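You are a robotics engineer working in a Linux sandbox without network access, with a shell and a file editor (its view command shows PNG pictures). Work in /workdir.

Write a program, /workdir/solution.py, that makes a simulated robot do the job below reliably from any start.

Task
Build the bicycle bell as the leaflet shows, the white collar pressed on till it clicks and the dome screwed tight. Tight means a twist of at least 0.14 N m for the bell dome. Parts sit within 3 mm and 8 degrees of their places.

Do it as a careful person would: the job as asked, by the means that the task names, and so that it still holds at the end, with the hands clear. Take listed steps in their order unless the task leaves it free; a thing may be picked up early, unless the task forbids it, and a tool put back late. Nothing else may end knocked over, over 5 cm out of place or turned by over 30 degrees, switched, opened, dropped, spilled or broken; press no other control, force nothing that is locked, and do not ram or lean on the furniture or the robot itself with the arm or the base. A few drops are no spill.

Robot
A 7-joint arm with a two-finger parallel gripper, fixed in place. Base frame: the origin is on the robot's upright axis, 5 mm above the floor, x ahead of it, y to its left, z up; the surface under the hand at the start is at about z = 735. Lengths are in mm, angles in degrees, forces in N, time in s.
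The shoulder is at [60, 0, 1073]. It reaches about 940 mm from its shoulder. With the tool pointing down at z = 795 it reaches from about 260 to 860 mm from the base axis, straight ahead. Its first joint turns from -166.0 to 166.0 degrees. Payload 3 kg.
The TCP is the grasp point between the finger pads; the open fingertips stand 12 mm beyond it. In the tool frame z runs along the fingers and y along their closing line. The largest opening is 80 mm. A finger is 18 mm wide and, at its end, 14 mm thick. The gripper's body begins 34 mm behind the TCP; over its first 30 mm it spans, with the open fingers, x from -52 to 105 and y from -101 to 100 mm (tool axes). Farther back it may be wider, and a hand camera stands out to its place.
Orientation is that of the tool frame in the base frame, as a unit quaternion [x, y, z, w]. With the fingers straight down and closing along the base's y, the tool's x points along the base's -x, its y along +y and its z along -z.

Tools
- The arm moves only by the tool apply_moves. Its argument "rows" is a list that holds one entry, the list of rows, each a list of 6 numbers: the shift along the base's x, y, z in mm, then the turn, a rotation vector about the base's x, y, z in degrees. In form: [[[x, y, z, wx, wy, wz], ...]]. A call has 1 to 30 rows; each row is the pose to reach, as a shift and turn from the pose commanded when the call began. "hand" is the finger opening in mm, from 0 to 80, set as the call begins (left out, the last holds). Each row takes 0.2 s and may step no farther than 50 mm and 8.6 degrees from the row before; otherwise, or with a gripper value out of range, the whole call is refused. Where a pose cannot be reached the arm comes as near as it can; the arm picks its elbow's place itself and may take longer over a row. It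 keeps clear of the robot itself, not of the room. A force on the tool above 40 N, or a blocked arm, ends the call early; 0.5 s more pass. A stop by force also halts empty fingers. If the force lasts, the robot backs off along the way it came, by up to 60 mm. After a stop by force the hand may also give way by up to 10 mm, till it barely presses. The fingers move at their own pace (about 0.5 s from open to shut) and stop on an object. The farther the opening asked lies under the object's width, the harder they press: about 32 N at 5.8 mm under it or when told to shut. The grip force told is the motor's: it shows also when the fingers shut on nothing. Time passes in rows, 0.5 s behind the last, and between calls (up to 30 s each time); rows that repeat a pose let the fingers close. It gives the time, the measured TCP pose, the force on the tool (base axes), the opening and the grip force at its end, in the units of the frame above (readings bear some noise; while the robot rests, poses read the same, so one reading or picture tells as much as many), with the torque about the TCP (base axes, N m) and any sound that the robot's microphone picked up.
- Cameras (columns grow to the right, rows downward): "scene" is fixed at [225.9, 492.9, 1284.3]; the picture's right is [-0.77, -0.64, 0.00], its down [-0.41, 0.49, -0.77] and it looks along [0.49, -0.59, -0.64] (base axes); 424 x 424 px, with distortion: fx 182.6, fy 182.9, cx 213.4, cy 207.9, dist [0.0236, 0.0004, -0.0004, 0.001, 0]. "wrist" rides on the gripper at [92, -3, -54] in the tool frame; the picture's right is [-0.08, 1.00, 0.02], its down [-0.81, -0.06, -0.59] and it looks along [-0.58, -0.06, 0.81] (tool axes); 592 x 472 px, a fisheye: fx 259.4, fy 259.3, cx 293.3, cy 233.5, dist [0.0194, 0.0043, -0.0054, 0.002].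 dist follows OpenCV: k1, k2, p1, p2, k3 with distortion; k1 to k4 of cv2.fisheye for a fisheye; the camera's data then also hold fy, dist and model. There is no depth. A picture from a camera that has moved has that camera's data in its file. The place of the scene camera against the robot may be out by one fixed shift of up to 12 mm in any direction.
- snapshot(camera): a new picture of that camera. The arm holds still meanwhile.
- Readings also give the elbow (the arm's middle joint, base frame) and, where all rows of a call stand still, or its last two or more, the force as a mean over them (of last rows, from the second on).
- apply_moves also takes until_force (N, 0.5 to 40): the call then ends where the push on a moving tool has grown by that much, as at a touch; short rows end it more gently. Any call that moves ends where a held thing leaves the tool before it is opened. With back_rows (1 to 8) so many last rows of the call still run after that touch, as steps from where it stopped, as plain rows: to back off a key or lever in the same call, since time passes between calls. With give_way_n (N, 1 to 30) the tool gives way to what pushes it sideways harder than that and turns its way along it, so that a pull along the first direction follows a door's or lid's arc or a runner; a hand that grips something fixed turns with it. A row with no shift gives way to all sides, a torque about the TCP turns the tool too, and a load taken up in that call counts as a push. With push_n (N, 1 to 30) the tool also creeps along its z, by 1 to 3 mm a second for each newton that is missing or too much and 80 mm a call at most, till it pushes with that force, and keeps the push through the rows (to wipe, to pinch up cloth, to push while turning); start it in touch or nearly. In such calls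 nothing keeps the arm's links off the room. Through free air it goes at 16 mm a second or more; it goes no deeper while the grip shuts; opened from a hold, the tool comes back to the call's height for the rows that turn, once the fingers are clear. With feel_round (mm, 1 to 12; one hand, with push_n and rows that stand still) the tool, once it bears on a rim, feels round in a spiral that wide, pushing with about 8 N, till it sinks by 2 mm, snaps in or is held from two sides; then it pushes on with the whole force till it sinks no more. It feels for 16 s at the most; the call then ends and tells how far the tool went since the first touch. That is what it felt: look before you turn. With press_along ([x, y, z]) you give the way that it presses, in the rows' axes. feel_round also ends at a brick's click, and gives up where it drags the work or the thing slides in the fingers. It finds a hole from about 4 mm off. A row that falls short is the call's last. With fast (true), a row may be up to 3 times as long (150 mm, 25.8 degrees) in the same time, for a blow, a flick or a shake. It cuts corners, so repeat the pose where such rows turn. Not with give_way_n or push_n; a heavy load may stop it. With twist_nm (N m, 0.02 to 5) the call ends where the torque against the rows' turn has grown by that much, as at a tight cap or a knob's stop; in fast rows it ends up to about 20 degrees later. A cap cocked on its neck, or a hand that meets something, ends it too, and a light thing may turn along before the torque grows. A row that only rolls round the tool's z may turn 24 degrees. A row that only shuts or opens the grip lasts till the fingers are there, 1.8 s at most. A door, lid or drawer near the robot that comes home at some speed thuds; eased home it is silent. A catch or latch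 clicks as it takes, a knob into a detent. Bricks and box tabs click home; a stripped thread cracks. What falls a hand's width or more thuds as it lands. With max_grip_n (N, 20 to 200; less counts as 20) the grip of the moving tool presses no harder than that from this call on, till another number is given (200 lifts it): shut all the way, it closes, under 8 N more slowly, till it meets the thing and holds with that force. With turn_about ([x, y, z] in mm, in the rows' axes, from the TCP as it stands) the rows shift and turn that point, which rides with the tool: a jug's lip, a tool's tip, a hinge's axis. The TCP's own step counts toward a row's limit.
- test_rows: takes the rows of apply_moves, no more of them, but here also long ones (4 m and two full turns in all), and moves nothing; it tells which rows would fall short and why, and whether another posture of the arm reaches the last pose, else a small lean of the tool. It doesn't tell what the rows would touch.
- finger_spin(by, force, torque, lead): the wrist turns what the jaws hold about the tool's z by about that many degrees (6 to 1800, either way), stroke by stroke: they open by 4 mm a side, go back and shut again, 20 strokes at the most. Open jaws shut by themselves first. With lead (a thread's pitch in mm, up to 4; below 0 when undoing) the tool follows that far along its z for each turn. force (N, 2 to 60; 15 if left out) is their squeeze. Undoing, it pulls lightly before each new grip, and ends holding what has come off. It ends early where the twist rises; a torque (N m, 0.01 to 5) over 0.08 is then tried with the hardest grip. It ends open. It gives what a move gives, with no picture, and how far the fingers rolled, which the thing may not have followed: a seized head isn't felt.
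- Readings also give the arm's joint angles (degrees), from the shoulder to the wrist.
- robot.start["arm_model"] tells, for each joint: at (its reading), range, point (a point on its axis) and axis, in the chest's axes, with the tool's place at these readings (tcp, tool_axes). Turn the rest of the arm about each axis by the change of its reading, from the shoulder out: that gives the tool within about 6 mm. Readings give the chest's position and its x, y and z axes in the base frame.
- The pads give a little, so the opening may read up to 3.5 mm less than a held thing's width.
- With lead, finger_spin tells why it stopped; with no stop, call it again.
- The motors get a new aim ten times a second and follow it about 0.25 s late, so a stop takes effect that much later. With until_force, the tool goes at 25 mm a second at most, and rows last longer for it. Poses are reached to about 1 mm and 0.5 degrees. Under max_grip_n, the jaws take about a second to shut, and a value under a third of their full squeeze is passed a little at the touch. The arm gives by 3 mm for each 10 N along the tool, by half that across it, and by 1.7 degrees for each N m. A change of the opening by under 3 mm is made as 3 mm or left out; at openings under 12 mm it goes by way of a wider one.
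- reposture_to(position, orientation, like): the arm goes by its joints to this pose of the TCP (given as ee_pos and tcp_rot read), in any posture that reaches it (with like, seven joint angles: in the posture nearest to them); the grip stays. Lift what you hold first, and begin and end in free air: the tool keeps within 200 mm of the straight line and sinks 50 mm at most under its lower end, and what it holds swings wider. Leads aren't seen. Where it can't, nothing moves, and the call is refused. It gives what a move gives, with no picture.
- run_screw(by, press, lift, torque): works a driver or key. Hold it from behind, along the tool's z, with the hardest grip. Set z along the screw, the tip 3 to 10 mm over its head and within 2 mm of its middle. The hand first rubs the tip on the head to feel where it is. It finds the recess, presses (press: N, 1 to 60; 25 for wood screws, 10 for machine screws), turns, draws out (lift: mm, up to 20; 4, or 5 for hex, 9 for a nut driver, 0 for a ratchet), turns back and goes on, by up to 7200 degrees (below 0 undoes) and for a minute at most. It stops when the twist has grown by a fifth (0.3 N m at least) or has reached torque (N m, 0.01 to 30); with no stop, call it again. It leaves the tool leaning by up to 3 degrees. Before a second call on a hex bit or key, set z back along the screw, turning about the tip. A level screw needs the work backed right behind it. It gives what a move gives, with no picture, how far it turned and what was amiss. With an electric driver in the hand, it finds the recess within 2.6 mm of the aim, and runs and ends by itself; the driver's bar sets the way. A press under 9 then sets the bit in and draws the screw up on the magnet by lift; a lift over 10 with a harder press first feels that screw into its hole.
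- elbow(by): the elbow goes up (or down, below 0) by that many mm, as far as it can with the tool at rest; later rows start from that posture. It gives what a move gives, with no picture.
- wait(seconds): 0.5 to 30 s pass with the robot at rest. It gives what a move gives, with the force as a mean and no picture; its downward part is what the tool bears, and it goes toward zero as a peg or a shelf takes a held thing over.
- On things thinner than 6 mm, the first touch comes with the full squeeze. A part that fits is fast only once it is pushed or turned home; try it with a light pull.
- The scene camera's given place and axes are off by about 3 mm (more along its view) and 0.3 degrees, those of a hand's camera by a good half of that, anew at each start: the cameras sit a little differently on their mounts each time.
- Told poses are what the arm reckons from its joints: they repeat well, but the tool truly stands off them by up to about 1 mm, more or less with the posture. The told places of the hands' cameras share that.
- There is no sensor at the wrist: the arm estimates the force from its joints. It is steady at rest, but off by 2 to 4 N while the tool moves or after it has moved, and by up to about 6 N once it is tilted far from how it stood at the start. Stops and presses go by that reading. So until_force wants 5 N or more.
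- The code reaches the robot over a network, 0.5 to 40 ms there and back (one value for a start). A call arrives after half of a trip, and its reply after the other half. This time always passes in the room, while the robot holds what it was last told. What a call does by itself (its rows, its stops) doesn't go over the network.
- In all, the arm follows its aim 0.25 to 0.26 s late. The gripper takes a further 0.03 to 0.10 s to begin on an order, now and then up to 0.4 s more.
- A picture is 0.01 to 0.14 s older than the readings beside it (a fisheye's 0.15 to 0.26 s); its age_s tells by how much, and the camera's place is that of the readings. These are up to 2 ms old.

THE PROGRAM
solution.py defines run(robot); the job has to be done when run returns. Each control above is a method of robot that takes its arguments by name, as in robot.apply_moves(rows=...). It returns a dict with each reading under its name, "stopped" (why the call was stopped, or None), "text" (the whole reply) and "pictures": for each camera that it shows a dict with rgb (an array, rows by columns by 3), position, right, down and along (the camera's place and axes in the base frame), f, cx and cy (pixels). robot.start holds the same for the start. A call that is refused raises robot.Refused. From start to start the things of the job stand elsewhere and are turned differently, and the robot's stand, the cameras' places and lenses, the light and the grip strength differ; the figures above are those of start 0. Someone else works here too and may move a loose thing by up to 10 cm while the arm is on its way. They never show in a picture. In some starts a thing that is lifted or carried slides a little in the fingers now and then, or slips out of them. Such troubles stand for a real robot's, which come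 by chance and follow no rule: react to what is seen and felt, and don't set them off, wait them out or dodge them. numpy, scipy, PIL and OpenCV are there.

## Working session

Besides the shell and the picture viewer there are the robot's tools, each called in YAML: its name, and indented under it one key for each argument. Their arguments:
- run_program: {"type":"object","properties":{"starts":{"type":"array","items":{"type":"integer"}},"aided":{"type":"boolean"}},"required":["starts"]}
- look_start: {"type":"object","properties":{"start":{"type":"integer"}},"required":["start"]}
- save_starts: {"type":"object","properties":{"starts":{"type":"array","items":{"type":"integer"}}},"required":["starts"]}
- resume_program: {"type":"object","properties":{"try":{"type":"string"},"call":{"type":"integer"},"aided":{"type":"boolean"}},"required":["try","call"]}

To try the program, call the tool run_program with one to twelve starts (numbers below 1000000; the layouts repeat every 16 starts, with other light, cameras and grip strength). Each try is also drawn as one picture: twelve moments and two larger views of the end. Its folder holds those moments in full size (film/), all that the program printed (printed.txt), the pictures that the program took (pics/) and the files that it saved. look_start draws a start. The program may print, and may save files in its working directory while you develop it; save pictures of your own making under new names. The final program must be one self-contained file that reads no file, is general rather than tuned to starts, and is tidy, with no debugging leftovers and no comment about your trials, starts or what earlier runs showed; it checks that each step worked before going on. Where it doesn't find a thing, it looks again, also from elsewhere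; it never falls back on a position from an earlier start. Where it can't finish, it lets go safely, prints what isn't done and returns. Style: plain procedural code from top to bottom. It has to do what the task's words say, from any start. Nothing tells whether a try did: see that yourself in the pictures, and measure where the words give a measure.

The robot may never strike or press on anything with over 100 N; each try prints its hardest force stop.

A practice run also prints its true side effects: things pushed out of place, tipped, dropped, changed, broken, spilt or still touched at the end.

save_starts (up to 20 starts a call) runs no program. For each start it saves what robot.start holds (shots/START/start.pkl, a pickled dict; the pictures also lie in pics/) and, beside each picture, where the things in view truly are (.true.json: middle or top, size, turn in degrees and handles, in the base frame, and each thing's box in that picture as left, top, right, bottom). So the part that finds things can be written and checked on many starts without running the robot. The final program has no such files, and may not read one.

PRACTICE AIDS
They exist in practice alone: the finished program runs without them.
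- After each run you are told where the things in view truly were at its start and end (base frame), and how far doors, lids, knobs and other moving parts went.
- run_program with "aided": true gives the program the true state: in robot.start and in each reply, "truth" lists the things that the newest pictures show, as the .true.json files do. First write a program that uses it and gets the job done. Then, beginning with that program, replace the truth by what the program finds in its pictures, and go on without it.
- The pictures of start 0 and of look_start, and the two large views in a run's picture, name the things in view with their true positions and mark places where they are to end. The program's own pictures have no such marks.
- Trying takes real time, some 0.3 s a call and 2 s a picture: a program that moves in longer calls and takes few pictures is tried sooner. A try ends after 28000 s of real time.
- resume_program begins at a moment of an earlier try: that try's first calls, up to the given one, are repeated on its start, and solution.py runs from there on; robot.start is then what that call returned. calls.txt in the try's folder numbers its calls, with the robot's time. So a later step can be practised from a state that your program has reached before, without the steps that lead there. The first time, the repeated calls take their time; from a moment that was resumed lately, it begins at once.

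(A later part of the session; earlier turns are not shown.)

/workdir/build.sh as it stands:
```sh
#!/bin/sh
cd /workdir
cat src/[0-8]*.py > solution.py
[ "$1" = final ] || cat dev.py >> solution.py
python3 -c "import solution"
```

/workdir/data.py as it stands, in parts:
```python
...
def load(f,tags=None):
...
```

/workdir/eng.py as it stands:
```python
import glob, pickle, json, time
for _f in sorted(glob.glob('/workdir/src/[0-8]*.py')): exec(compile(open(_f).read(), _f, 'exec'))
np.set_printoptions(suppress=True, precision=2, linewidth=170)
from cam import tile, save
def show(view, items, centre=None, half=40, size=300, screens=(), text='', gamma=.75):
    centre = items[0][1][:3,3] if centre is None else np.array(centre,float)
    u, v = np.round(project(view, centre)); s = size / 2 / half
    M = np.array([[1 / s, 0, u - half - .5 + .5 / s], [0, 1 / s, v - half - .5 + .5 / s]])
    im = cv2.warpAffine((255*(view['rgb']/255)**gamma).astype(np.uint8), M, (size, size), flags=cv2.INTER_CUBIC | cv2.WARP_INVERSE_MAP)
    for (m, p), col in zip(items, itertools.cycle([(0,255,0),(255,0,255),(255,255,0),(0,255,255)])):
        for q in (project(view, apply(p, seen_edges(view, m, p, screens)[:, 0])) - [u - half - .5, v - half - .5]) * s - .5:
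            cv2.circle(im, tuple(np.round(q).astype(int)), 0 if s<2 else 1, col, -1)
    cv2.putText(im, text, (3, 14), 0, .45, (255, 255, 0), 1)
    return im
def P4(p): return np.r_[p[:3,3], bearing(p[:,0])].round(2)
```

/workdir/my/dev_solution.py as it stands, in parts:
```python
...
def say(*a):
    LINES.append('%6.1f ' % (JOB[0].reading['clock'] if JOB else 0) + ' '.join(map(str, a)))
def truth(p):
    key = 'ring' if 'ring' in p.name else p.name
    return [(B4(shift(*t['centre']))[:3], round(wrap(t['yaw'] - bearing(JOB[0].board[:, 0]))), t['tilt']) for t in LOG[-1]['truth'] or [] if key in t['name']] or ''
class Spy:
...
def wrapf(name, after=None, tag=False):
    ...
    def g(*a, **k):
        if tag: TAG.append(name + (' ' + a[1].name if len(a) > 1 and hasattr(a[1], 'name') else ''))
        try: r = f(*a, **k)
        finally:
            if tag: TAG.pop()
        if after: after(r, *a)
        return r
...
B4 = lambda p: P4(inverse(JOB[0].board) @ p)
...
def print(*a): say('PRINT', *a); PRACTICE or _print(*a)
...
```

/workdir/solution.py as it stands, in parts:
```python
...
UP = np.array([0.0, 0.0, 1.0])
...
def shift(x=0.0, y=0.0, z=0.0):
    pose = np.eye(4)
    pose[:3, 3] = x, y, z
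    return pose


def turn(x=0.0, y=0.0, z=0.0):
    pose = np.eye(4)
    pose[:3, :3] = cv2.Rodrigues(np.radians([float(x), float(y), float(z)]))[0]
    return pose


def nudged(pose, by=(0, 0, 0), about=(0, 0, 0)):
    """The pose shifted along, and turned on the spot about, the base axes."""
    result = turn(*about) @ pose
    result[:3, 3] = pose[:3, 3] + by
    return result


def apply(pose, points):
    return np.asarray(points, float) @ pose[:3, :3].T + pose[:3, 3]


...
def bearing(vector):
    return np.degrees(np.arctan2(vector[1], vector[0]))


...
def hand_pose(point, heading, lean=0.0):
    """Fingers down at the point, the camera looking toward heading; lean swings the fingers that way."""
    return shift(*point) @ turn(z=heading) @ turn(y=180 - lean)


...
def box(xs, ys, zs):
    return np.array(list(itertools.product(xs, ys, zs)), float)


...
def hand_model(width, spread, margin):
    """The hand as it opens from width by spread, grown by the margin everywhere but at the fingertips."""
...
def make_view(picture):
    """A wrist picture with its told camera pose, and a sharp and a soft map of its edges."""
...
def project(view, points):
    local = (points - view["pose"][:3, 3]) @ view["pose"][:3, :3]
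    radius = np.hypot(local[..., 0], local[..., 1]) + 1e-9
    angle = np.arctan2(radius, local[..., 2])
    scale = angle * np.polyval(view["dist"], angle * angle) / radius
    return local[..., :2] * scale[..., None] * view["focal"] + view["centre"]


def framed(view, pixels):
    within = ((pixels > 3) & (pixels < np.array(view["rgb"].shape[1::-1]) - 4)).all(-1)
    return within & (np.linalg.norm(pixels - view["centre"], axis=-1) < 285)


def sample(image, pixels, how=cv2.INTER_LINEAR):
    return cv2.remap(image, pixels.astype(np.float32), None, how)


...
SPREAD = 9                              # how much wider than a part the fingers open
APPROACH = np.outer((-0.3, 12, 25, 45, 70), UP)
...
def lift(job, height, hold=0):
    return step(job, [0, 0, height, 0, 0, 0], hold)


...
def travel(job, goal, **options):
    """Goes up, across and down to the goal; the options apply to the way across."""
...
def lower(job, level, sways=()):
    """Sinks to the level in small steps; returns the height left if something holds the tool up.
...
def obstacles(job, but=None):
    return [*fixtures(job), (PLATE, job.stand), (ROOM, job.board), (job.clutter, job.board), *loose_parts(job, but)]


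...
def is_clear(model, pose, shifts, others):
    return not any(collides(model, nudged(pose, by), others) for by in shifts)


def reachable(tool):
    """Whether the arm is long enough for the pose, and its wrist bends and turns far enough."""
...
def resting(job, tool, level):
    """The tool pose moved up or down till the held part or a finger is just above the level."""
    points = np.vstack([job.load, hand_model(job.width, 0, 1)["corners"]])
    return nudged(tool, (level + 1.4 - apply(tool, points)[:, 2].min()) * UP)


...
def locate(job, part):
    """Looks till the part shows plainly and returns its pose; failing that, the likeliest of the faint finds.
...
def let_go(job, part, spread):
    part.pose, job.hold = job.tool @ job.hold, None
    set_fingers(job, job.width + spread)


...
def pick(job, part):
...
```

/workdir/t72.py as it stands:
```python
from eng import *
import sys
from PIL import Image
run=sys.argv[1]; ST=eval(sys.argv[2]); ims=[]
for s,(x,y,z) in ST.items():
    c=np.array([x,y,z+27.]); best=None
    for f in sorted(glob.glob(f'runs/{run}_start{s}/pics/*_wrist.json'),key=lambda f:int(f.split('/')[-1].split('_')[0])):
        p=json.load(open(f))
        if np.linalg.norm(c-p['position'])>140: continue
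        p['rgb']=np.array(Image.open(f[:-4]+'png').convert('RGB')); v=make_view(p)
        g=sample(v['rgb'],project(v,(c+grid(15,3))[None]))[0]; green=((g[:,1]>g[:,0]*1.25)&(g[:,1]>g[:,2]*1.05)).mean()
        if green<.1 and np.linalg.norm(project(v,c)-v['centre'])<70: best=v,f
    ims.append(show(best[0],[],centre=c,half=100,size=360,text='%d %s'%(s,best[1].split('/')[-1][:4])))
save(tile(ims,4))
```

run_program:
  starts: [200,201,202,203,204,205,206,207,208,209,210,211]

```text
start 200: the program ran to its end; ended at 956 s after 655 calls; force stops 0; side effects: none; picture: runs/047_start200/film.png
truly, at the start (base frame, mm): thumb lever middle [425.0, 560.0, 766.0], turned 39.0 degrees; gear wheel middle [537.0, 580.0, 764.0], turned -49.0 degrees; striker arm middle [493.0, 626.0, 769.0], turned 54.0 degrees; bell dome middle [695.0, 348.0, 763.0], turned -15.0 degrees; bell stand middle [581.0, 477.0, 796.0], turned -46.0 degrees; bell kit board middle [574.0, 470.0, 764.0], turned -46.0 degrees
truly, at the end (base frame, mm): thumb lever middle [561.0, 482.0, 820.0], turned -49.0 degrees; bell dome middle [582.0, 476.0, 830.0], turned -59.0 degrees; bell stand middle [582.0, 476.0, 796.0], turned -46.0 degrees; bell kit board middle [574.0, 470.0, 764.0], turned -46.0 degrees; bell leaflet middle [780.0, 603.0, 873.0], turned -47.0 degrees
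dome: tight at 0.55 N m
The bell is built.

start 201: the program ran to its end; ended at 1007 s after 717 calls; force stops 0; side effects: none; picture: runs/047_start201/film.png
truly, at the start (base frame, mm): thumb lever middle [336.0, 609.0, 772.0], turned -87.0 degrees; gear wheel middle [446.0, 647.0, 770.0], turned 152.0 degrees; striker arm middle [399.0, 689.0, 775.0], turned -152.0 degrees; striker ring middle [533.0, 427.0, 770.0], turned -37.0 degrees; striker ring middle [575.0, 389.0, 770.0], turned -43.0 degrees; retaining collar middle [598.0, 509.0, 771.0], turned 48.0 degrees; bell dome middle [624.0, 411.0, 769.0], turned 141.0 degrees; folded blue t-shirt middle [790.0, 173.0, 798.0], turned -42.0 degrees; folded blue t-shirt middle [790.0, 175.0, 777.0], turned -41.0 degrees
truly, at the end (base frame, mm): thumb lever middle [476.0, 551.0, 826.0], turned -45.0 degrees; bell dome middle [497.0, 547.0, 836.0], turned -137.0 degrees; bell stand middle [497.0, 547.0, 801.0], turned -42.0 degrees; bell kit board middle [491.0, 540.0, 770.0], turned -42.0 degrees; bell leaflet middle [639.0, 727.0, 878.0], turned -42.0 degrees
dome: tight at 0.31 N m
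The bell is built.

start 202: the program ran to its end; ended at 1026 s after 721 calls; force stops 0; side effects: none; picture: runs/047_start202/film.png
truly, at the start (base frame, mm): thumb lever middle [732.0, 195.0, 773.0], turned 85.0 degrees; gear wheel middle [813.0, 140.0, 771.0], turned 66.0 degrees; striker arm middle [827.0, 201.0, 776.0], turned 27.0 degrees; striker ring middle [652.0, -99.0, 771.0], turned -83.0 degrees; bell dome middle [767.0, -113.0, 770.0], turned 138.0 degrees; bell stand middle [751.0, 46.0, 802.0], turned -103.0 degrees; bell kit board middle [741.0, 48.0, 771.0], turned -103.0 degrees
truly, at the end (base frame, mm): thumb lever middle [744.0, 66.0, 827.0], turned -104.0 degrees; bell dome middle [751.0, 46.0, 837.0], turned 161.0 degrees; bell stand middle [751.0, 46.0, 802.0], turned -102.0 degrees; bell kit board middle [742.0, 48.0, 771.0], turned -103.0 degrees; bell leaflet middle [970.0, -3.0, 880.0], turned -103.0 degrees
dome: tight at 0.33 N m
The bell is built.

start 203: the program ran to its end; ended at 987 s after 692 calls; force stops 0; side effects: none; picture: runs/047_start203/film.png
truly, at the start (base frame, mm): thumb lever middle [532.0, 466.0, 760.0], turned -122.0 degrees; gear wheel middle [644.0, 434.0, 758.0], turned -78.0 degrees; striker arm middle [631.0, 495.0, 763.0], turned -107.0 degrees; striker ring middle [589.0, 204.0, 758.0], turned -86.0 degrees; striker ring middle [602.0, 149.0, 758.0], turned 112.0 degrees; retaining collar middle [690.0, 234.0, 760.0], turned 13.0 degrees; bell dome middle [732.0, 149.0, 758.0], turned -141.0 degrees; folded blue t-shirt middle [654.0, -151.0, 786.0], turned -77.0 degrees; folded blue t-shirt middle [655.0, -150.0, 765.0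], turned -76.0 degrees; folded blue t-shirt middle [660.0, -157.0, 744.0], turned -79.0 degrees
truly, at the end (base frame, mm): thumb lever middle [614.0, 338.0, 814.0], turned -79.0 degrees; bell dome middle [629.0, 323.0, 825.0], turned -125.0 degrees; bell stand middle [629.0, 323.0, 790.0], turned -77.0 degrees; bell kit board middle [619.0, 320.0, 758.0], turned -77.0 degrees; bell leaflet middle [866.0, 314.0, 867.0], turned -76.0 degrees
dome: tight at 0.31 N m
The bell is built.

start 204: the program ran to its end; ended at 1008 s after 709 calls; force stops 0; side effects: none; picture: runs/047_start204/film.png
truly, at the start (base frame, mm): thumb lever middle [493.0, 501.0, 761.0], turned -19.0 degrees; gear wheel middle [599.0, 516.0, 759.0], turned -54.0 degrees; striker arm middle [564.0, 568.0, 764.0], turned -19.0 degrees; bell dome middle [807.0, 253.0, 758.0], turned -120.0 degrees; bell stand middle [623.0, 406.0, 790.0], turned -57.0 degrees; bell kit board middle [614.0, 401.0, 759.0], turned -57.0 degrees
truly, at the end (base frame, mm): thumb lever middle [604.0, 415.0, 815.0], turned -57.0 degrees; bell dome middle [623.0, 406.0, 825.0], turned -133.0 degrees; bell stand middle [623.0, 406.0, 790.0], turned -57.0 degrees; bell kit board middle [615.0, 401.0, 759.0], turned -57.0 degrees; bell leaflet middle [811.0, 529.0, 868.0], turned -57.0 degrees
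dome: tight at 0.46 N m
The bell is built.

start 205: the program ran to its end; ended at 968 s after 679 calls; force stops 0; side effects: none; picture: runs/047_start205/film.png
truly, at the start (base frame, mm): thumb lever middle [651.0, 317.0, 776.0], turned -77.0 degrees; striker arm middle [747.0, 328.0, 779.0], turned -57.0 degrees; bell dome middle [758.0, 4.0, 773.0], turned 96.0 degrees; folded blue t-shirt middle [606.0, -304.0, 802.0], turned -92.0 degrees; folded blue t-shirt middle [607.0, -303.0, 780.0], turned -91.0 degrees; folded blue t-shirt middle [611.0, -311.0, 760.0], turned -93.0 degrees
truly, at the end (base frame, mm): thumb lever middle [692.0, 179.0, 830.0], turned -93.0 degrees; bell dome middle [702.0, 161.0, 840.0], turned 111.0 degrees; bell stand middle [702.0, 161.0, 805.0], turned -92.0 degrees; bell kit board middle [692.0, 161.0, 773.0], turned -92.0 degrees; bell leaflet middle [931.0, 144.0, 882.0], turned -92.0 degrees
dome: tight at 0.37 N m
The bell is built.

start 206: the program ran to its end; ended at 1071 s after 727 calls; force stops 0; side effects: none; picture: runs/047_start206/film.png
truly, at the start (base frame, mm): thumb lever middle [584.0, 485.0, 771.0], turned 79.0 degrees; gear wheel middle [702.0, 451.0, 769.0], turned -89.0 degrees; striker arm middle [694.0, 513.0, 774.0], turned -6.0 degrees; bell dome middle [751.0, 195.0, 768.0], turned -81.0 degrees; bell stand middle [675.0, 342.0, 800.0], turned -83.0 degrees; bell kit board middle [665.0, 340.0, 769.0], turned -83.0 degrees
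truly, at the end (base frame, mm): thumb lever middle [662.0, 357.0, 825.0], turned -82.0 degrees; bell dome middle [676.0, 341.0, 835.0], turned -77.0 degrees; bell stand middle [676.0, 341.0, 800.0], turned -83.0 degrees; bell kit board middle [665.0, 340.0, 769.0], turned -83.0 degrees; bell leaflet middle [898.0, 370.0, 878.0], turned -83.0 degrees
right ring: it left the fingers
dome: tight at 0.24 N m
The bell is built.

start 207: the program ran to its end; ended at 962 s after 679 calls; force stops 0; side effects: none; picture: runs/047_start207/film.png
truly, at the start (base frame, mm): thumb lever middle [619.0, 403.0, 759.0], turned -34.0 degrees; gear wheel middle [722.0, 376.0, 757.0], turned -98.0 degrees; striker arm middle [716.0, 439.0, 762.0], turned -94.0 degrees; bell dome middle [750.0, 103.0, 756.0], turned 146.0 degrees
truly, at the end (base frame, mm): thumb lever middle [680.0, 283.0, 813.0], turned -81.0 degrees; bell dome middle [694.0, 267.0, 823.0], turned 146.0 degrees; bell stand middle [694.0, 267.0, 788.0], turned -84.0 degrees; bell kit board middle [684.0, 267.0, 757.0], turned -84.0 degrees; bell leaflet middle [916.0, 297.0, 865.0], turned -84.0 degrees
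dome: tight at 0.32 N m
The bell is built.

start 208: the program ran to its end; ended at 993 s after 687 calls; force stops 0; side effects: none; picture: runs/047_start208/film.png
truly, at the start (base frame, mm): thumb lever middle [710.0, 251.0, 761.0], turned -147.0 degrees; gear wheel middle [799.0, 175.0, 759.0], turned 67.0 degrees; striker arm middle [812.0, 236.0, 764.0], turned -24.0 degrees; bell dome middle [766.0, -138.0, 758.0], turned -72.0 degrees; folded blue t-shirt middle [561.0, -360.0, 787.0], turned -102.0 degrees; folded blue t-shirt middle [563.0, -360.0, 766.0], turned -101.0 degrees; bell stand middle [738.0, 80.0, 790.0], turned -102.0 degrees
truly, at the end (base frame, mm): thumb lever middle [730.0, 99.0, 815.0], turned -103.0 degrees; bell dome middle [738.0, 80.0, 825.0], turned -60.0 degrees; bell stand middle [738.0, 80.0, 790.0], turned -102.0 degrees; bell kit board middle [728.0, 82.0, 759.0], turned -102.0 degrees; bell leaflet middle [957.0, 34.0, 868.0], turned -102.0 degrees
dome: tight at 0.34 N m
The bell is built.

start 209: the program ran to its end; ended at 994 s after 703 calls; force stops 0; side effects: none; picture: runs/047_start209/film.png
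truly, at the start (base frame, mm): thumb lever middle [443.0, 538.0, 774.0], turned 171.0 degrees; gear wheel middle [560.0, 553.0, 772.0], turned -40.0 degrees; striker arm middle [519.0, 601.0, 777.0], turned 146.0 degrees; bell dome middle [708.0, 306.0, 772.0], turned 160.0 degrees; bell stand middle [599.0, 448.0, 804.0], turned -49.0 degrees; bell kit board middle [592.0, 441.0, 772.0], turned -49.0 degrees
truly, at the end (base frame, mm): thumb lever middle [579.0, 454.0, 828.0], turned -52.0 degrees; bell dome middle [599.0, 448.0, 839.0], turned -126.0 degrees; bell stand middle [599.0, 448.0, 804.0], turned -49.0 degrees; bell kit board middle [592.0, 441.0, 772.0], turned -49.0 degrees; bell leaflet middle [764.0, 607.0, 881.0], turned -48.0 degrees
dome: tight at 0.42 N m
The bell is built.

start 210: the program ran to its end; ended at 1522 s after 998 calls; force stops 0; side effects: none; picture: runs/047_start210/film.png
truly, at the start (base frame, mm): thumb lever middle [597.0, 533.0, 774.0], turned 2.0 degrees; gear wheel middle [709.0, 478.0, 772.0], turned 81.0 degrees; striker arm middle [701.0, 540.0, 777.0], turned 116.0 degrees; bell dome middle [696.0, 191.0, 772.0], turned 152.0 degrees
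truly, at the end (base frame, mm): thumb lever middle [671.0, 384.0, 828.0], turned -83.0 degrees; bell dome middle [684.0, 368.0, 839.0], turned -135.0 degrees; bell stand middle [684.0, 368.0, 804.0], turned -82.0 degrees; bell kit board middle [674.0, 367.0, 772.0], turned -82.0 degrees; bell leaflet middle [907.0, 399.0, 881.0], turned -82.0 degrees
lever: it left the fingers
lever: the fingers shut to 0.0 mm
lever: it has to be put down and taken another way
lever: it has to be put down and taken another way
lever: it left the fingers
lever: it has to be put down and taken another way
dome: tight at 0.28 N m
The bell is built.

start 211: the program ran to its end; ended at 1085 s after 760 calls; force stops 0; side effects: none; picture: runs/047_start211/film.png
truly, at the start (base frame, mm): thumb lever middle [564.0, 549.0, 764.0], turned -128.0 degrees; gear wheel middle [673.0, 505.0, 762.0], turned -85.0 degrees; striker arm middle [665.0, 567.0, 767.0], turned 156.0 degrees; bell dome middle [654.0, 207.0, 761.0], turned 152.0 degrees; bell stand middle [645.0, 396.0, 793.0], turned -83.0 degrees; bell kit board middle [635.0, 395.0, 762.0], turned -83.0 degrees
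truly, at the end (base frame, mm): thumb lever middle [632.0, 412.0, 818.0], turned -81.0 degrees; bell dome middle [646.0, 396.0, 828.0], turned 95.0 degrees; bell stand middle [646.0, 396.0, 793.0], turned -83.0 degrees; bell kit board middle [636.0, 395.0, 762.0], turned -83.0 degrees; bell leaflet middle [873.0, 423.0, 871.0], turned -82.0 degrees
dome: tight at 0.37 N m
The bell is built.
```

```bash
cd /workdir && cp solution.py my/solution_run047.py && OMP_NUM_THREADS=1 python3 t72.py 047 "{200:(582,476,796),201:(497,547,801),202:(751,46,802),203:(629,323,790),204:(623,406,790),205:(702,161,805),206:(676,341,800),207:(694,267,788),208:(738,80,790),209:(599,448,804),210:(684,368,804),211:(646,396,793)}" && cp my/a.png my/inner_047.png && OMP_NUM_THREADS=1 python3 t72.py 046 "{5119:(694,267,799),49:(731,298,796)}" && cp my/a.png my/inner_046.png; ls runs/047_start206; tail -30 runs/047_start206/calls.txt | cut -c1-220
```

```text
calls.txt
film
film.png
pics
printed.txt
solution.py
698 1029.4 s apply_moves
699 1030.1 s apply_moves
700 1030.8 s apply_moves
701 1031.5 s apply_moves
702 1032.2 s apply_moves
703 1033.5 s apply_moves
704 1034.8 s apply_moves
705 1038.7 s apply_moves
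706 1040.2 s wait
707 1040.2 s snapshot
708 1045.2 s apply_moves
709 1046.7 s wait
710 1046.7 s snapshot
711 1050.4 s apply_moves
712 1051.7 s apply_moves
713 1053.2 s apply_moves
714 1054.5 s apply_moves
715 1055.8 s apply_moves
716 1057.1 s apply_moves
717 1058.4 s apply_moves
718 1059.7 s apply_moves
719 1061.0 s apply_moves
720 1062.3 s apply_moves
721 1064.6 s apply_moves
722 1065.3 s apply_moves
723 1066.0 s apply_moves
724 1066.7 s apply_moves
725 1068.0 s apply_moves
726 1069.3 s apply_moves
727 1071.1 s apply_moves
```

View /workdir/my/inner_047.png

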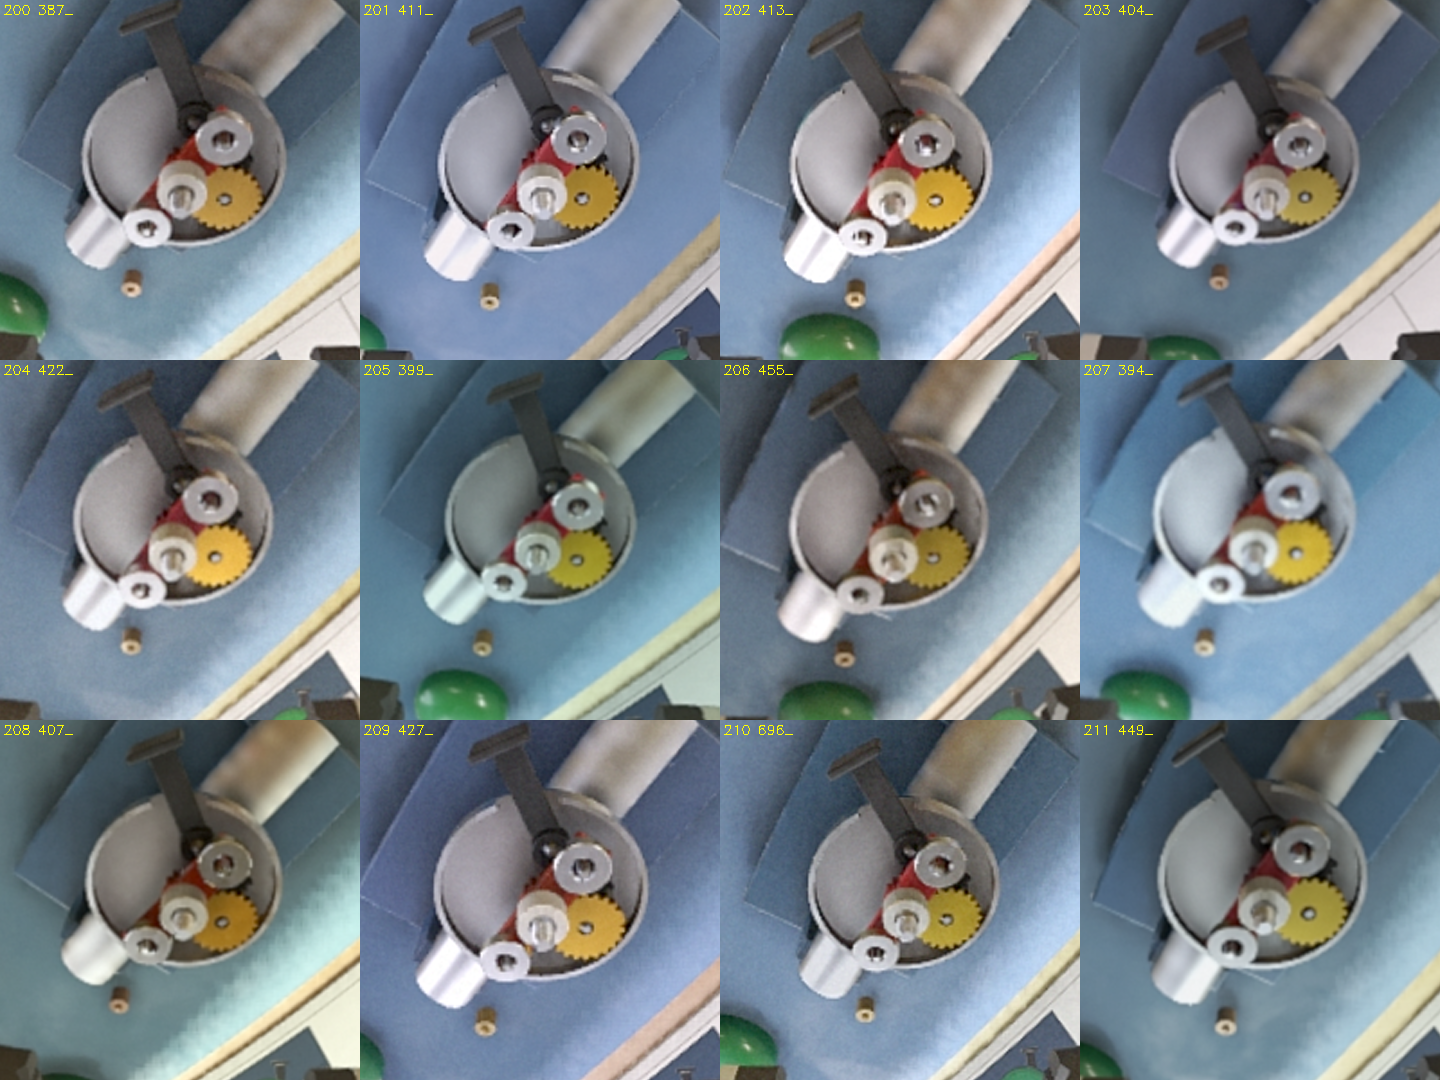

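View /workdir/my/inner_046.png

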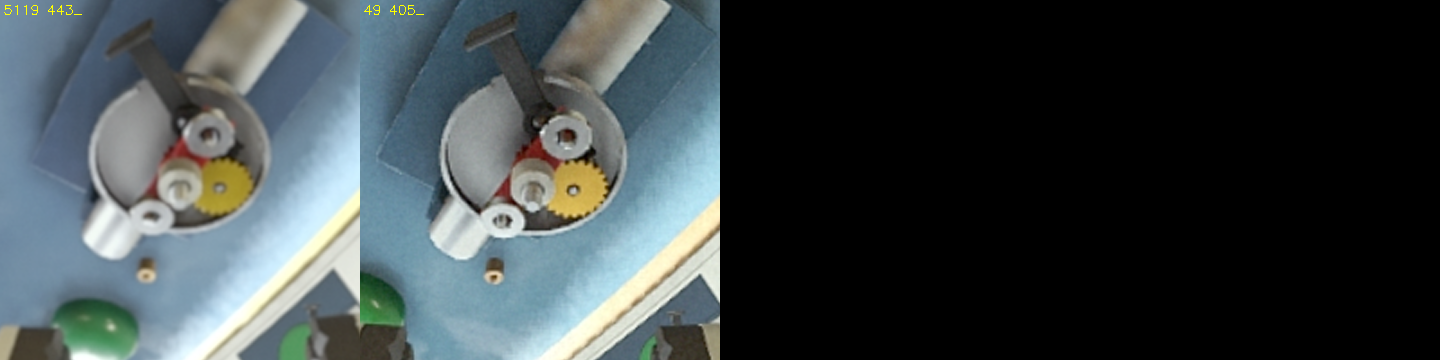

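View /workdir/runs/047_start210/film.png

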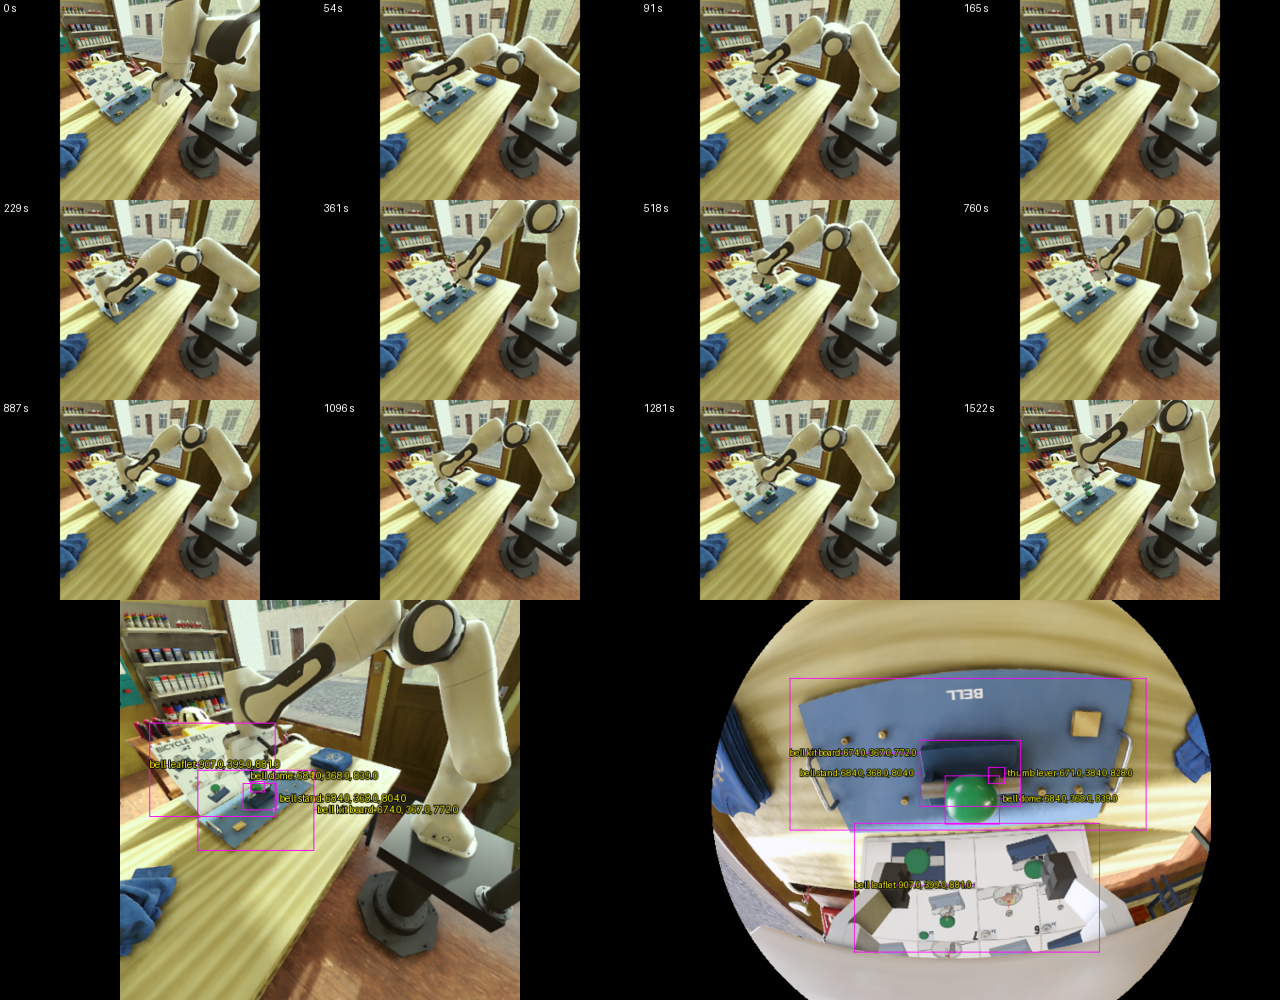

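View /workdir/runs/046_start5119/film.png

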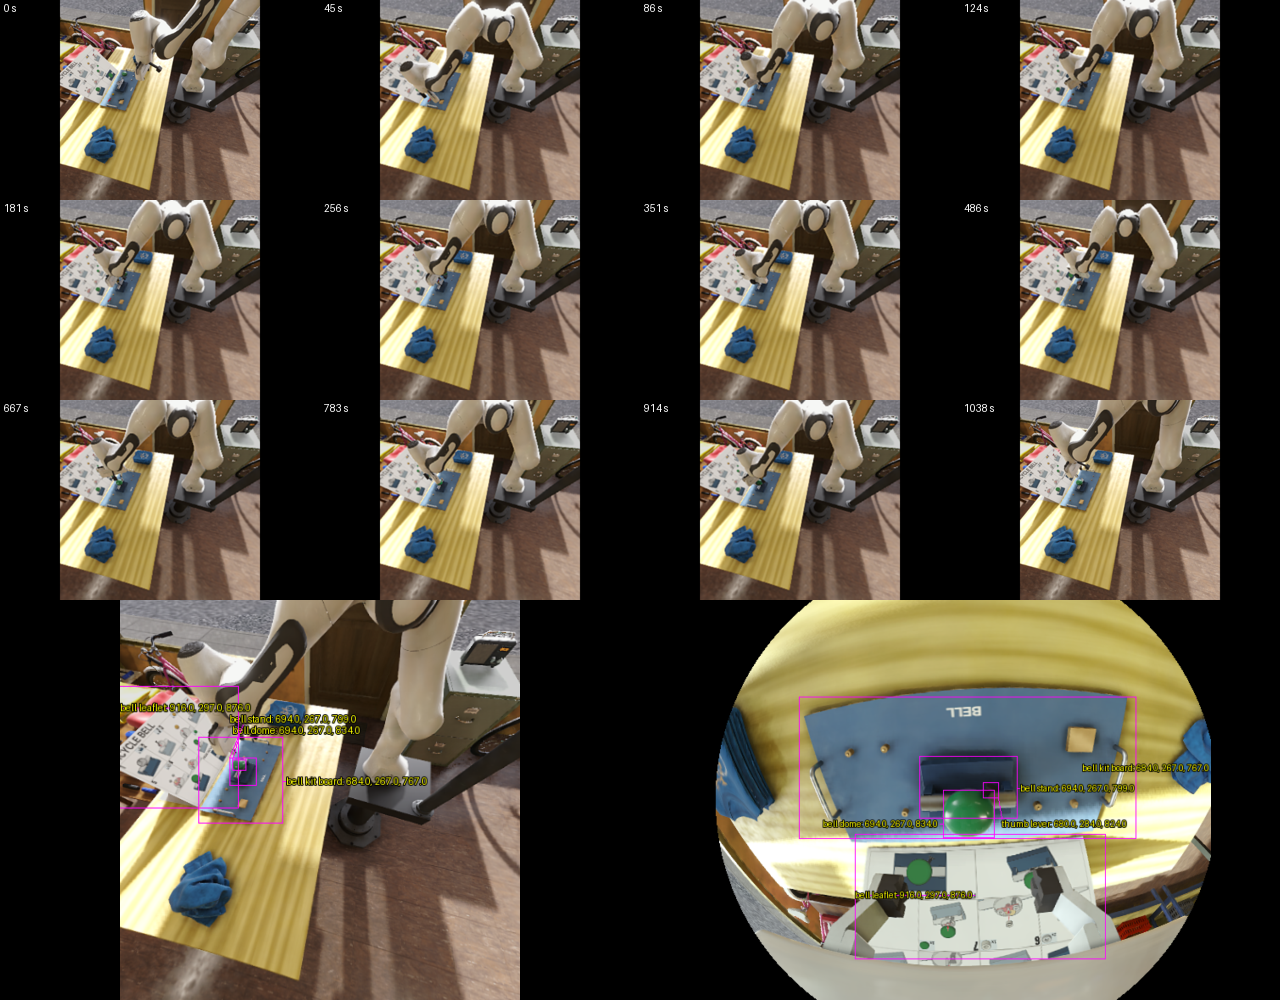

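```bash
cd /workdir && cmp solution.py runs/047_start210/solution.py && echo "same file as tried"; grep -nE "open\(|pickle|truth|import os|json|DROP|TODO|debug" solution.py; awk 'length>120' solution.py | wc -l
```

```text
same file as tried
0
```

```bash
cd /workdir && cat > t76.py <<'EOF'
import sys, glob, json, numpy as np
from PIL import Image
import solution as S
def track(folder, board, ztop):
    B = S.shift(board[0], board[1], ztop) @ S.turn(z=board[2])
    spots = S.box(range(70, 250, 3), range(-115, 115, 3), [10])
    ground = S.apply(B, spots)
    out = []
    for f in sorted(glob.glob(folder + '/pics/*_wrist.json'), key=lambda f: int(f.split('/')[-1].split('_')[0])):
        p = json.load(open(f)); p['rgb'] = np.array(Image.open(f[:-4] + 'png').convert('RGB')); v = S.make_view(p)
        px = S.project(v, ground[None]); g = S.sample(v['rgb'], px)[0]
        ok = (g[:, 1] > g[:, 0] * 1.4) & (g[:, 1] > g[:, 2] * 1.25) & S.framed(v, px)[0]
        if ok.sum() > 240:
            out.append((int(f.split('/')[-1].split('_')[0]), *spots[ok, :2].mean(0).round().astype(int).tolist()))
    print(folder, out)
track('runs/046_start5119', (683, 267, -84), 755.5)
track('runs/045_start5119', (683, 267, -84), 755.5)
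track('runs/046_start49', (723, 291, -49), 752.5)
EOF
OMP_NUM_THREADS=1 python3 t76.py
```

```text
runs/046_start5119 [(0, 164, 38), (2, 164, 38), (6, 163, 42), (9, 160, 42), (13, 156, 46), (27, 165, 40), (59, 154, 41), (79, 165, 45), (102, 165, 45), (136, 159, 42), (150, 165, 45), (187, 160, 42), (221, 165, 45), (240, 176, 43), (275, 165, 45), (282, 165, 45), (289, 169, 41), (295, 164, 39), (300, 173, 43), (332, 165, 45), (339, 168, 46), (350, 172, 49), (391, 165, 44), (397, 160, 43), (434, 165, 45), (437, 155, 45), (440, 164, 45), (448, 172, 47), (453, 168, 47), (458, 174, 44), (463, 172, 45)]
runs/045_start5119 [(0, 164, 38), (2, 164, 38), (6, 163, 42), (9, 160, 43), (13, 155, 46), (27, 166, 40), (60, 155, 41), (84, 164, 44), (88, 156, 44), (117, 160, 42), (132, 165, 45), (166, 160, 42), (199, 164, 45), (218, 176, 43), (252, 165, 45), (278, 165, 45), (284, 165, 45), (292, 169, 41), (297, 102, -11), (303, 110, -8), (308, 102, -7), (316, 107, -10), (321, 102, -11), (327, 110, -8), (332, 103, -7), (340, 107, -10), (345, 102, -10), (350, 111, -8), (356, 103, -6), (363, 107, -10), (368, 102, -10), (374, 111, -7), (379, 103, -6), (386, 107, -9), (392, 102, -10), (396, 100, -10), (416, 110, -11), (421, 106, -9), (427, 112, -14), (432, 107, -7), (437, 104, -7), (452, 103, -6), (457, 108, -4), (462, 110, -3), (468, 107, -9), (473, 103, -8), (478, 110, -12), (482, 100, -7), (486, 96, -9), (490, 102, -8), (501, 102, -7), (506, 102, -7), (509, 97, -9), (513, 103, -8), (517, 102, -6), (524, 103, -7), (529, 105, -4), (564, 99, -12), (567, 106, -10), (570, 102, -7), (578, 103, -8), (601, 101, -12), (605, 109, -5), (615, 110, -7), (619, 99, -10), (639, 110, -10), (644, 105, -10), (649, 112, -14), (655, 107, -7), (660, 103, -6), (670, 107, -9), (675, 102, -10), (683, 104, -6), (689,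 108, -4), (694, 110, -3), (699, 107, -9), (704, 102, -8), (709, 110, -12), (713, 100, -7), (716, 96, -9), (721, 102, -8), (732, 102, -7), (739, 97, -9), (743, 103, -8), (747, 102, -6), (755, 103, -7), (759, 105, -4), (794, 99, -13), (797, 106, -9), (835, 107, -6), (840, 104, -6), (849, 101, -13), (853, 109, -5), (864, 111, -8)]
runs/046_start49 [(0, 168, -15), (2, 169, -15), (6, 172, -9), (9, 171, -8), (13, 167, -6), (27, 174, -11), (38, 158, -11), (59, 168, 2), (80, 165, -8), (111, 170, -9), (134, 165, -8), (164, 170, -9), (199, 165, -8), (204, 177, -8), (209, 171, -9), (216, 181, -1), (247, 167, -8), (254, 167, -8), (258, 173, -9), (264, 168, -10), (270, 180, -4), (302, 165, -8), (308, 178, 3), (313, 175, -5), (320, 176, 5), (359, 166, -8), (362, 171, -8), (398, 166, -7), (405, 165, -8), (409, 182, -2), (416, 177, -1), (421, 169, -9), (426, 170, -9)]
```

```bash
cd /workdir && cat dev.py; cat inv.py; cat t75.py | head -40
```

```text
# ======== development logging
import pickle, time, traceback
np.set_printoptions(suppress=True, precision=2, linewidth=170)
LOG = []; OUT = {'log': LOG}; TAG = ['survey']; JOB = []; LINES = []; DROPS = {}; DROP_P = 0; PRACTICE = False
def P4(p): return np.r_[p[:3, 3], bearing(p[:, 0]), tilt_of(p)].round(1).tolist()
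def say(*a):
    LINES.append('%6.1f ' % (JOB[0].reading['clock'] if JOB else 0) + ' '.join(map(str, a)))
def truth(p):
    key = 'ring' if 'ring' in p.name else p.name
    return [(B4(shift(*t['centre']))[:3], round(wrap(t['yaw'] - bearing(JOB[0].board[:, 0]))), t['tilt']) for t in LOG[-1]['truth'] or [] if key in t['name']] or ''
class Spy:
    def __init__(s, r): s.r = r
    def __getattr__(s, k): return getattr(s.r, k)
    def snapshot(s, **k):
        r = s.r.snapshot(**k); j = JOB[0]
        LOG.append(dict(j.reading, tag=TAG[-1], pictures=r['pictures'], truth=r.get('truth'), hold=j.hold, stand=j.stand, poses=[p.pose for p in j.parts], done=[p.done for p in j.parts]))
        return r
    def apply_moves(s, **k):
        if TAG[-1] in DROPS and JOB[0].hold is not None:
            d = np.linalg.norm(np.array(k['rows'][0])[:, :3], axis=1)
            if d[-1] > DROPS[TAG[-1]]:
                s.r.apply_moves(rows=[(np.array(k['rows'][0]) * DROPS.pop(TAG[-1]) / d[-1]).tolist()])
                r = dict(s.r.apply_moves(rows=[[[0] * 6] * 3], hand=min(80, JOB[0].width + 20))); r['stopped'] = 'TEST left the tool'
                say('TESTDROP', TAG[-1], B4(shift(*r['ee_pos']))[:3]); return r
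            DROPS[TAG[-1]] -= d[-1]
        r = s.r.apply_moves(**k)
        if r.get('heard') and 'thud' not in r['heard']: say('HEARD', r['heard'], TAG[-1], r['force'])
        if r['stopped']: say('STOPPED', r['stopped'][:70], TAG[-1], 'at', B4(shift(*r['ee_pos']))[:3])
        if np.linalg.norm(r['force']) > 12 and 'press' not in TAG[-1]: say('FORCE', r['force'], TAG[-1], B4(shift(*r['ee_pos']))[:3])
        OUT.setdefault('moves', []).append((r['clock'], TAG[-1], k['rows'][0][-1], r['ee_pos'], r['force'], r['wrist_torque'], r['grip_width']))
        return r
def wrapf(name, after=None, tag=False):
    f = globals()[name]
    @functools.wraps(f)
    def g(*a, **k):
        if tag: TAG.append(name + (' ' + a[1].name if len(a) > 1 and hasattr(a[1], 'name') else ''))
        try: r = f(*a, **k)
        finally:
            if tag: TAG.pop()
        if after: after(r, *a)
        return r
    globals()[name] = g
_note = note
def note(job, r):
    JOB[:] = [job]; return _note(job, r)
LAST = {}
wrapf('refine', lambda r, *a: LAST.update(refine=r[0]))
wrapf('best_of', lambda r, *a: LAST.update(best=r[0]))
wrapf('search', lambda r, *a: (LAST.update(search2=LAST.get('search'), search=r[0]), TAG[-1].startswith('go_over') and say(' pregrasp %.2f' % r[0], difference(a[2][0], r[1])[:3])))
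B4 = lambda p: P4(inverse(JOB[0].board) @ p)
HL = lambda t: '%s head %.0f lean %.0f' % (B4(t)[:3], wrap(heading_of(inverse(JOB[0].board) @ t)), lean_of(t))
for n in ('calibrate', 'pick', 'place', 'set_down', 'press', 'tighten', 'go_over', 'drag'): wrapf(n, tag=True)
wrapf('square', lambda r, j, p, t: say('squared', p.name), True)
wrapf('inspect', lambda r, j, p, pt: say('inspect', p.name, '%.2f' % r[0], r[1] is not None and B4(r[1]), '#%d' % len(LOG), truth(p)), True)
wrapf('sightings', lambda r, j, v, p: say(' sightings', p.name, [np.round(B4(x)[:3]).astype(int).tolist() for x in r[:3]]))
wrapf('locate', None, True)
wrapf('turn_dome', lambda r, j, w: r and say('resisted', j.turned, j.twists[-5:], np.median(j.twists)))
wrapf('plan_pick', lambda r, j, p: say(' plan_pick', r and HL(r[0]), r and r[1:3], r[3] if r and r[3].any() else ''))
wrapf('plan_drag', lambda r, j, p: say(' plan_drag', HL(r[0]), r[1] @ j.board[:3, :3]))
wrapf('plan_set_down', lambda r, j, p: say(' plan_set_down', HL(r), B4(r @ j.hold)))
wrapf('plan_place', lambda r, j, p: LAST.update(place=(HL(r[0]), float(r[1]))))
wrapf('take_hold', lambda r, j, p, *a: 'tighten' in TAG[-1] or say(' grip', j.reading['grip_width'], P4(j.hold)))
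wrapf('lower', lambda r, j, l, *a: r and say(' lower left %.1f' % r, j.reading['force'], TAG[-1]))
wrapf('check_hold', lambda r, j, p, v: say(' hold %.2f %.2f' % (LAST['search2'], LAST['search']), P4(j.hold), LAST['place']))
wrapf('track_stand', lambda r, j, *a: say(' stand %.2f' % LAST['best'], B4(j.stand)))
wrapf('seat_error', lambda r, j, p: say('seat', p.name, '%.2f' % LAST['refine'], np.array(r), '#%d' % len(LOG), truth(p)), True)
_print = print
def print(*a): say('PRINT', *a); PRACTICE or _print(*a)
_persist = persist
def persist(job, action, part):
    if not PRACTICE: return _persist(job, action, part)
    if action is not fit or part.model is RING and not job.parts[2].done: return
    try: _persist(job, action, part); say('RESULT ok', part.name)
    except GiveUp as e: say('RESULT fail', e, truth(part)); _print('FAIL', e)
_run = run
def run(robot):
    rng = np.random.default_rng(int(robot.start['pictures']['wrist']['rgb'].sum()))
    for p, far in zip(list_parts(), (160, 108, 170, 190, 110, 108, 190)):
        if rng.random() < DROP_P: DROPS['place ' + p.name] = rng.uniform(40, 85 + far - 10)
    try: _run(Spy(robot))
    except Exception: _print(traceback.format_exc()[-900:])
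    finally:
        j = JOB[0]; OUT.update(mount=j.mount, stand=j.stand, board=j.board, blue=j.blue, clutter=j.clutter)
        open('log.txt', 'w').write('\n'.join(LINES) + '\n'); pickle.dump(OUT, open('log.pkl', 'wb'))
INV = {'gear': 3, 'collar': 2, 'dome': 3}; FLIP = [0]
_lean = lean_of
def lean_of(tool): return wrap(_lean(tool) + FLIP[0])
_pick2 = pick
def pick(job, part):
    FLIP[0] = 180 * (INV.get(part.name, 0) > 0 and tilt_of(part.pose) < 150)
    INV[part.name] = INV.get(part.name, 0) - 1 if FLIP[0] else 0
    return _pick2(job, part)
_place2 = place
def place(job, part):
    if FLIP[0]:
        set_down(job, part); FLIP[0] = 0
        if part.model is COLLAR and not INV['collar']: part.pose = turned_over(part, part.pose)
        raise Mishap('TEST inverted')
    return _place2(job, part)
from t13 import *
n=0; bad=[]; t0=time.time()
while time.time()-t0<400:
    k=rng.integers(len(O)); i=rng.choice([3,4,5,6]); job,p=scene(k,i); dome=job.parts[6]
    xy=np.array([185,50])+rng.uniform(-25,25,2)+polar(rng.uniform(30,100),rng.uniform(0,360))
    if (np.abs(xy)>(228,115)).any() or cdist(PEGS[2:8-min(i,5) if i<6 else 3,:2],[xy]).min()<(48 if i<6 else 35): continue
    dome.pose=job.board@shift(*xy,0)
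    if collides(DOME,nudged(dome.pose@np.diag([1.1,1.1,1,1]),.1*UP),obstacles(job,dome)): continue
    n+=1; r=plan_pick(job,p)
    if r is None or r[2]<r[1][3]+SPREAD or abs(lean_of(r[0]))>15:
        extra=''
        if r is None and i==6:
            try: plan_drag(job,p); extra='drag'
            except Mishap: extra='NO DRAG'
        print(k,p.name,xy.round(),r and (round(lean_of(r[0])),r[1],r[2]),extra,flush=True)
print(n)
```

```bash
cd /workdir && cat > stage.py <<'EOF'
SPOTS = [(101, -12), (135, -18), (143, 52), (165, -11)]
_survey2 = survey
def survey(job):
    _survey2(job)
    dome = job.parts[-1]
    key = round(bearing(job.board[:, 0]))
    spot = SPOTS[int(np.argmin([abs(key - k) for k in (-84, -46, -103, -57)]))]
    for _ in range(5):
        try:
            dome.pose = old = locate(job, dome)
            pick(job, dome)
            tools = [job.board @ resting(job, hand_pose((*spot, 0), h), 0) for h in (90, 180, 135, 45, 0)]
            tool = next(t for t in tools if reachable(t) and is_clear(hand_model(58, SPREAD, 1), t, APPROACH, obstacles(job, dome)))
            travel(job, nudged(tool, 8 * UP)); lift(job, 0, hold=2); lower(job, tool[2, 3]); let_go(job, dome, SPREAD)
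            lift(job, 30)
            break
        except Mishap as m: say('staging', m)
    say('STAGED', B4(dome.pose), 'belief', B4(old))
    dome.pose, dome.taken = old, False
wrapf('follow_dome', lambda r, j, *a: r and say('FOLLOWED', B4(j.parts[-1].pose), TAG[-1], truth(j.parts[-1])))
EOF
./build.sh && cat stage.py >> solution.py && python3 -c "import solution"
```

```text
(no output)
```

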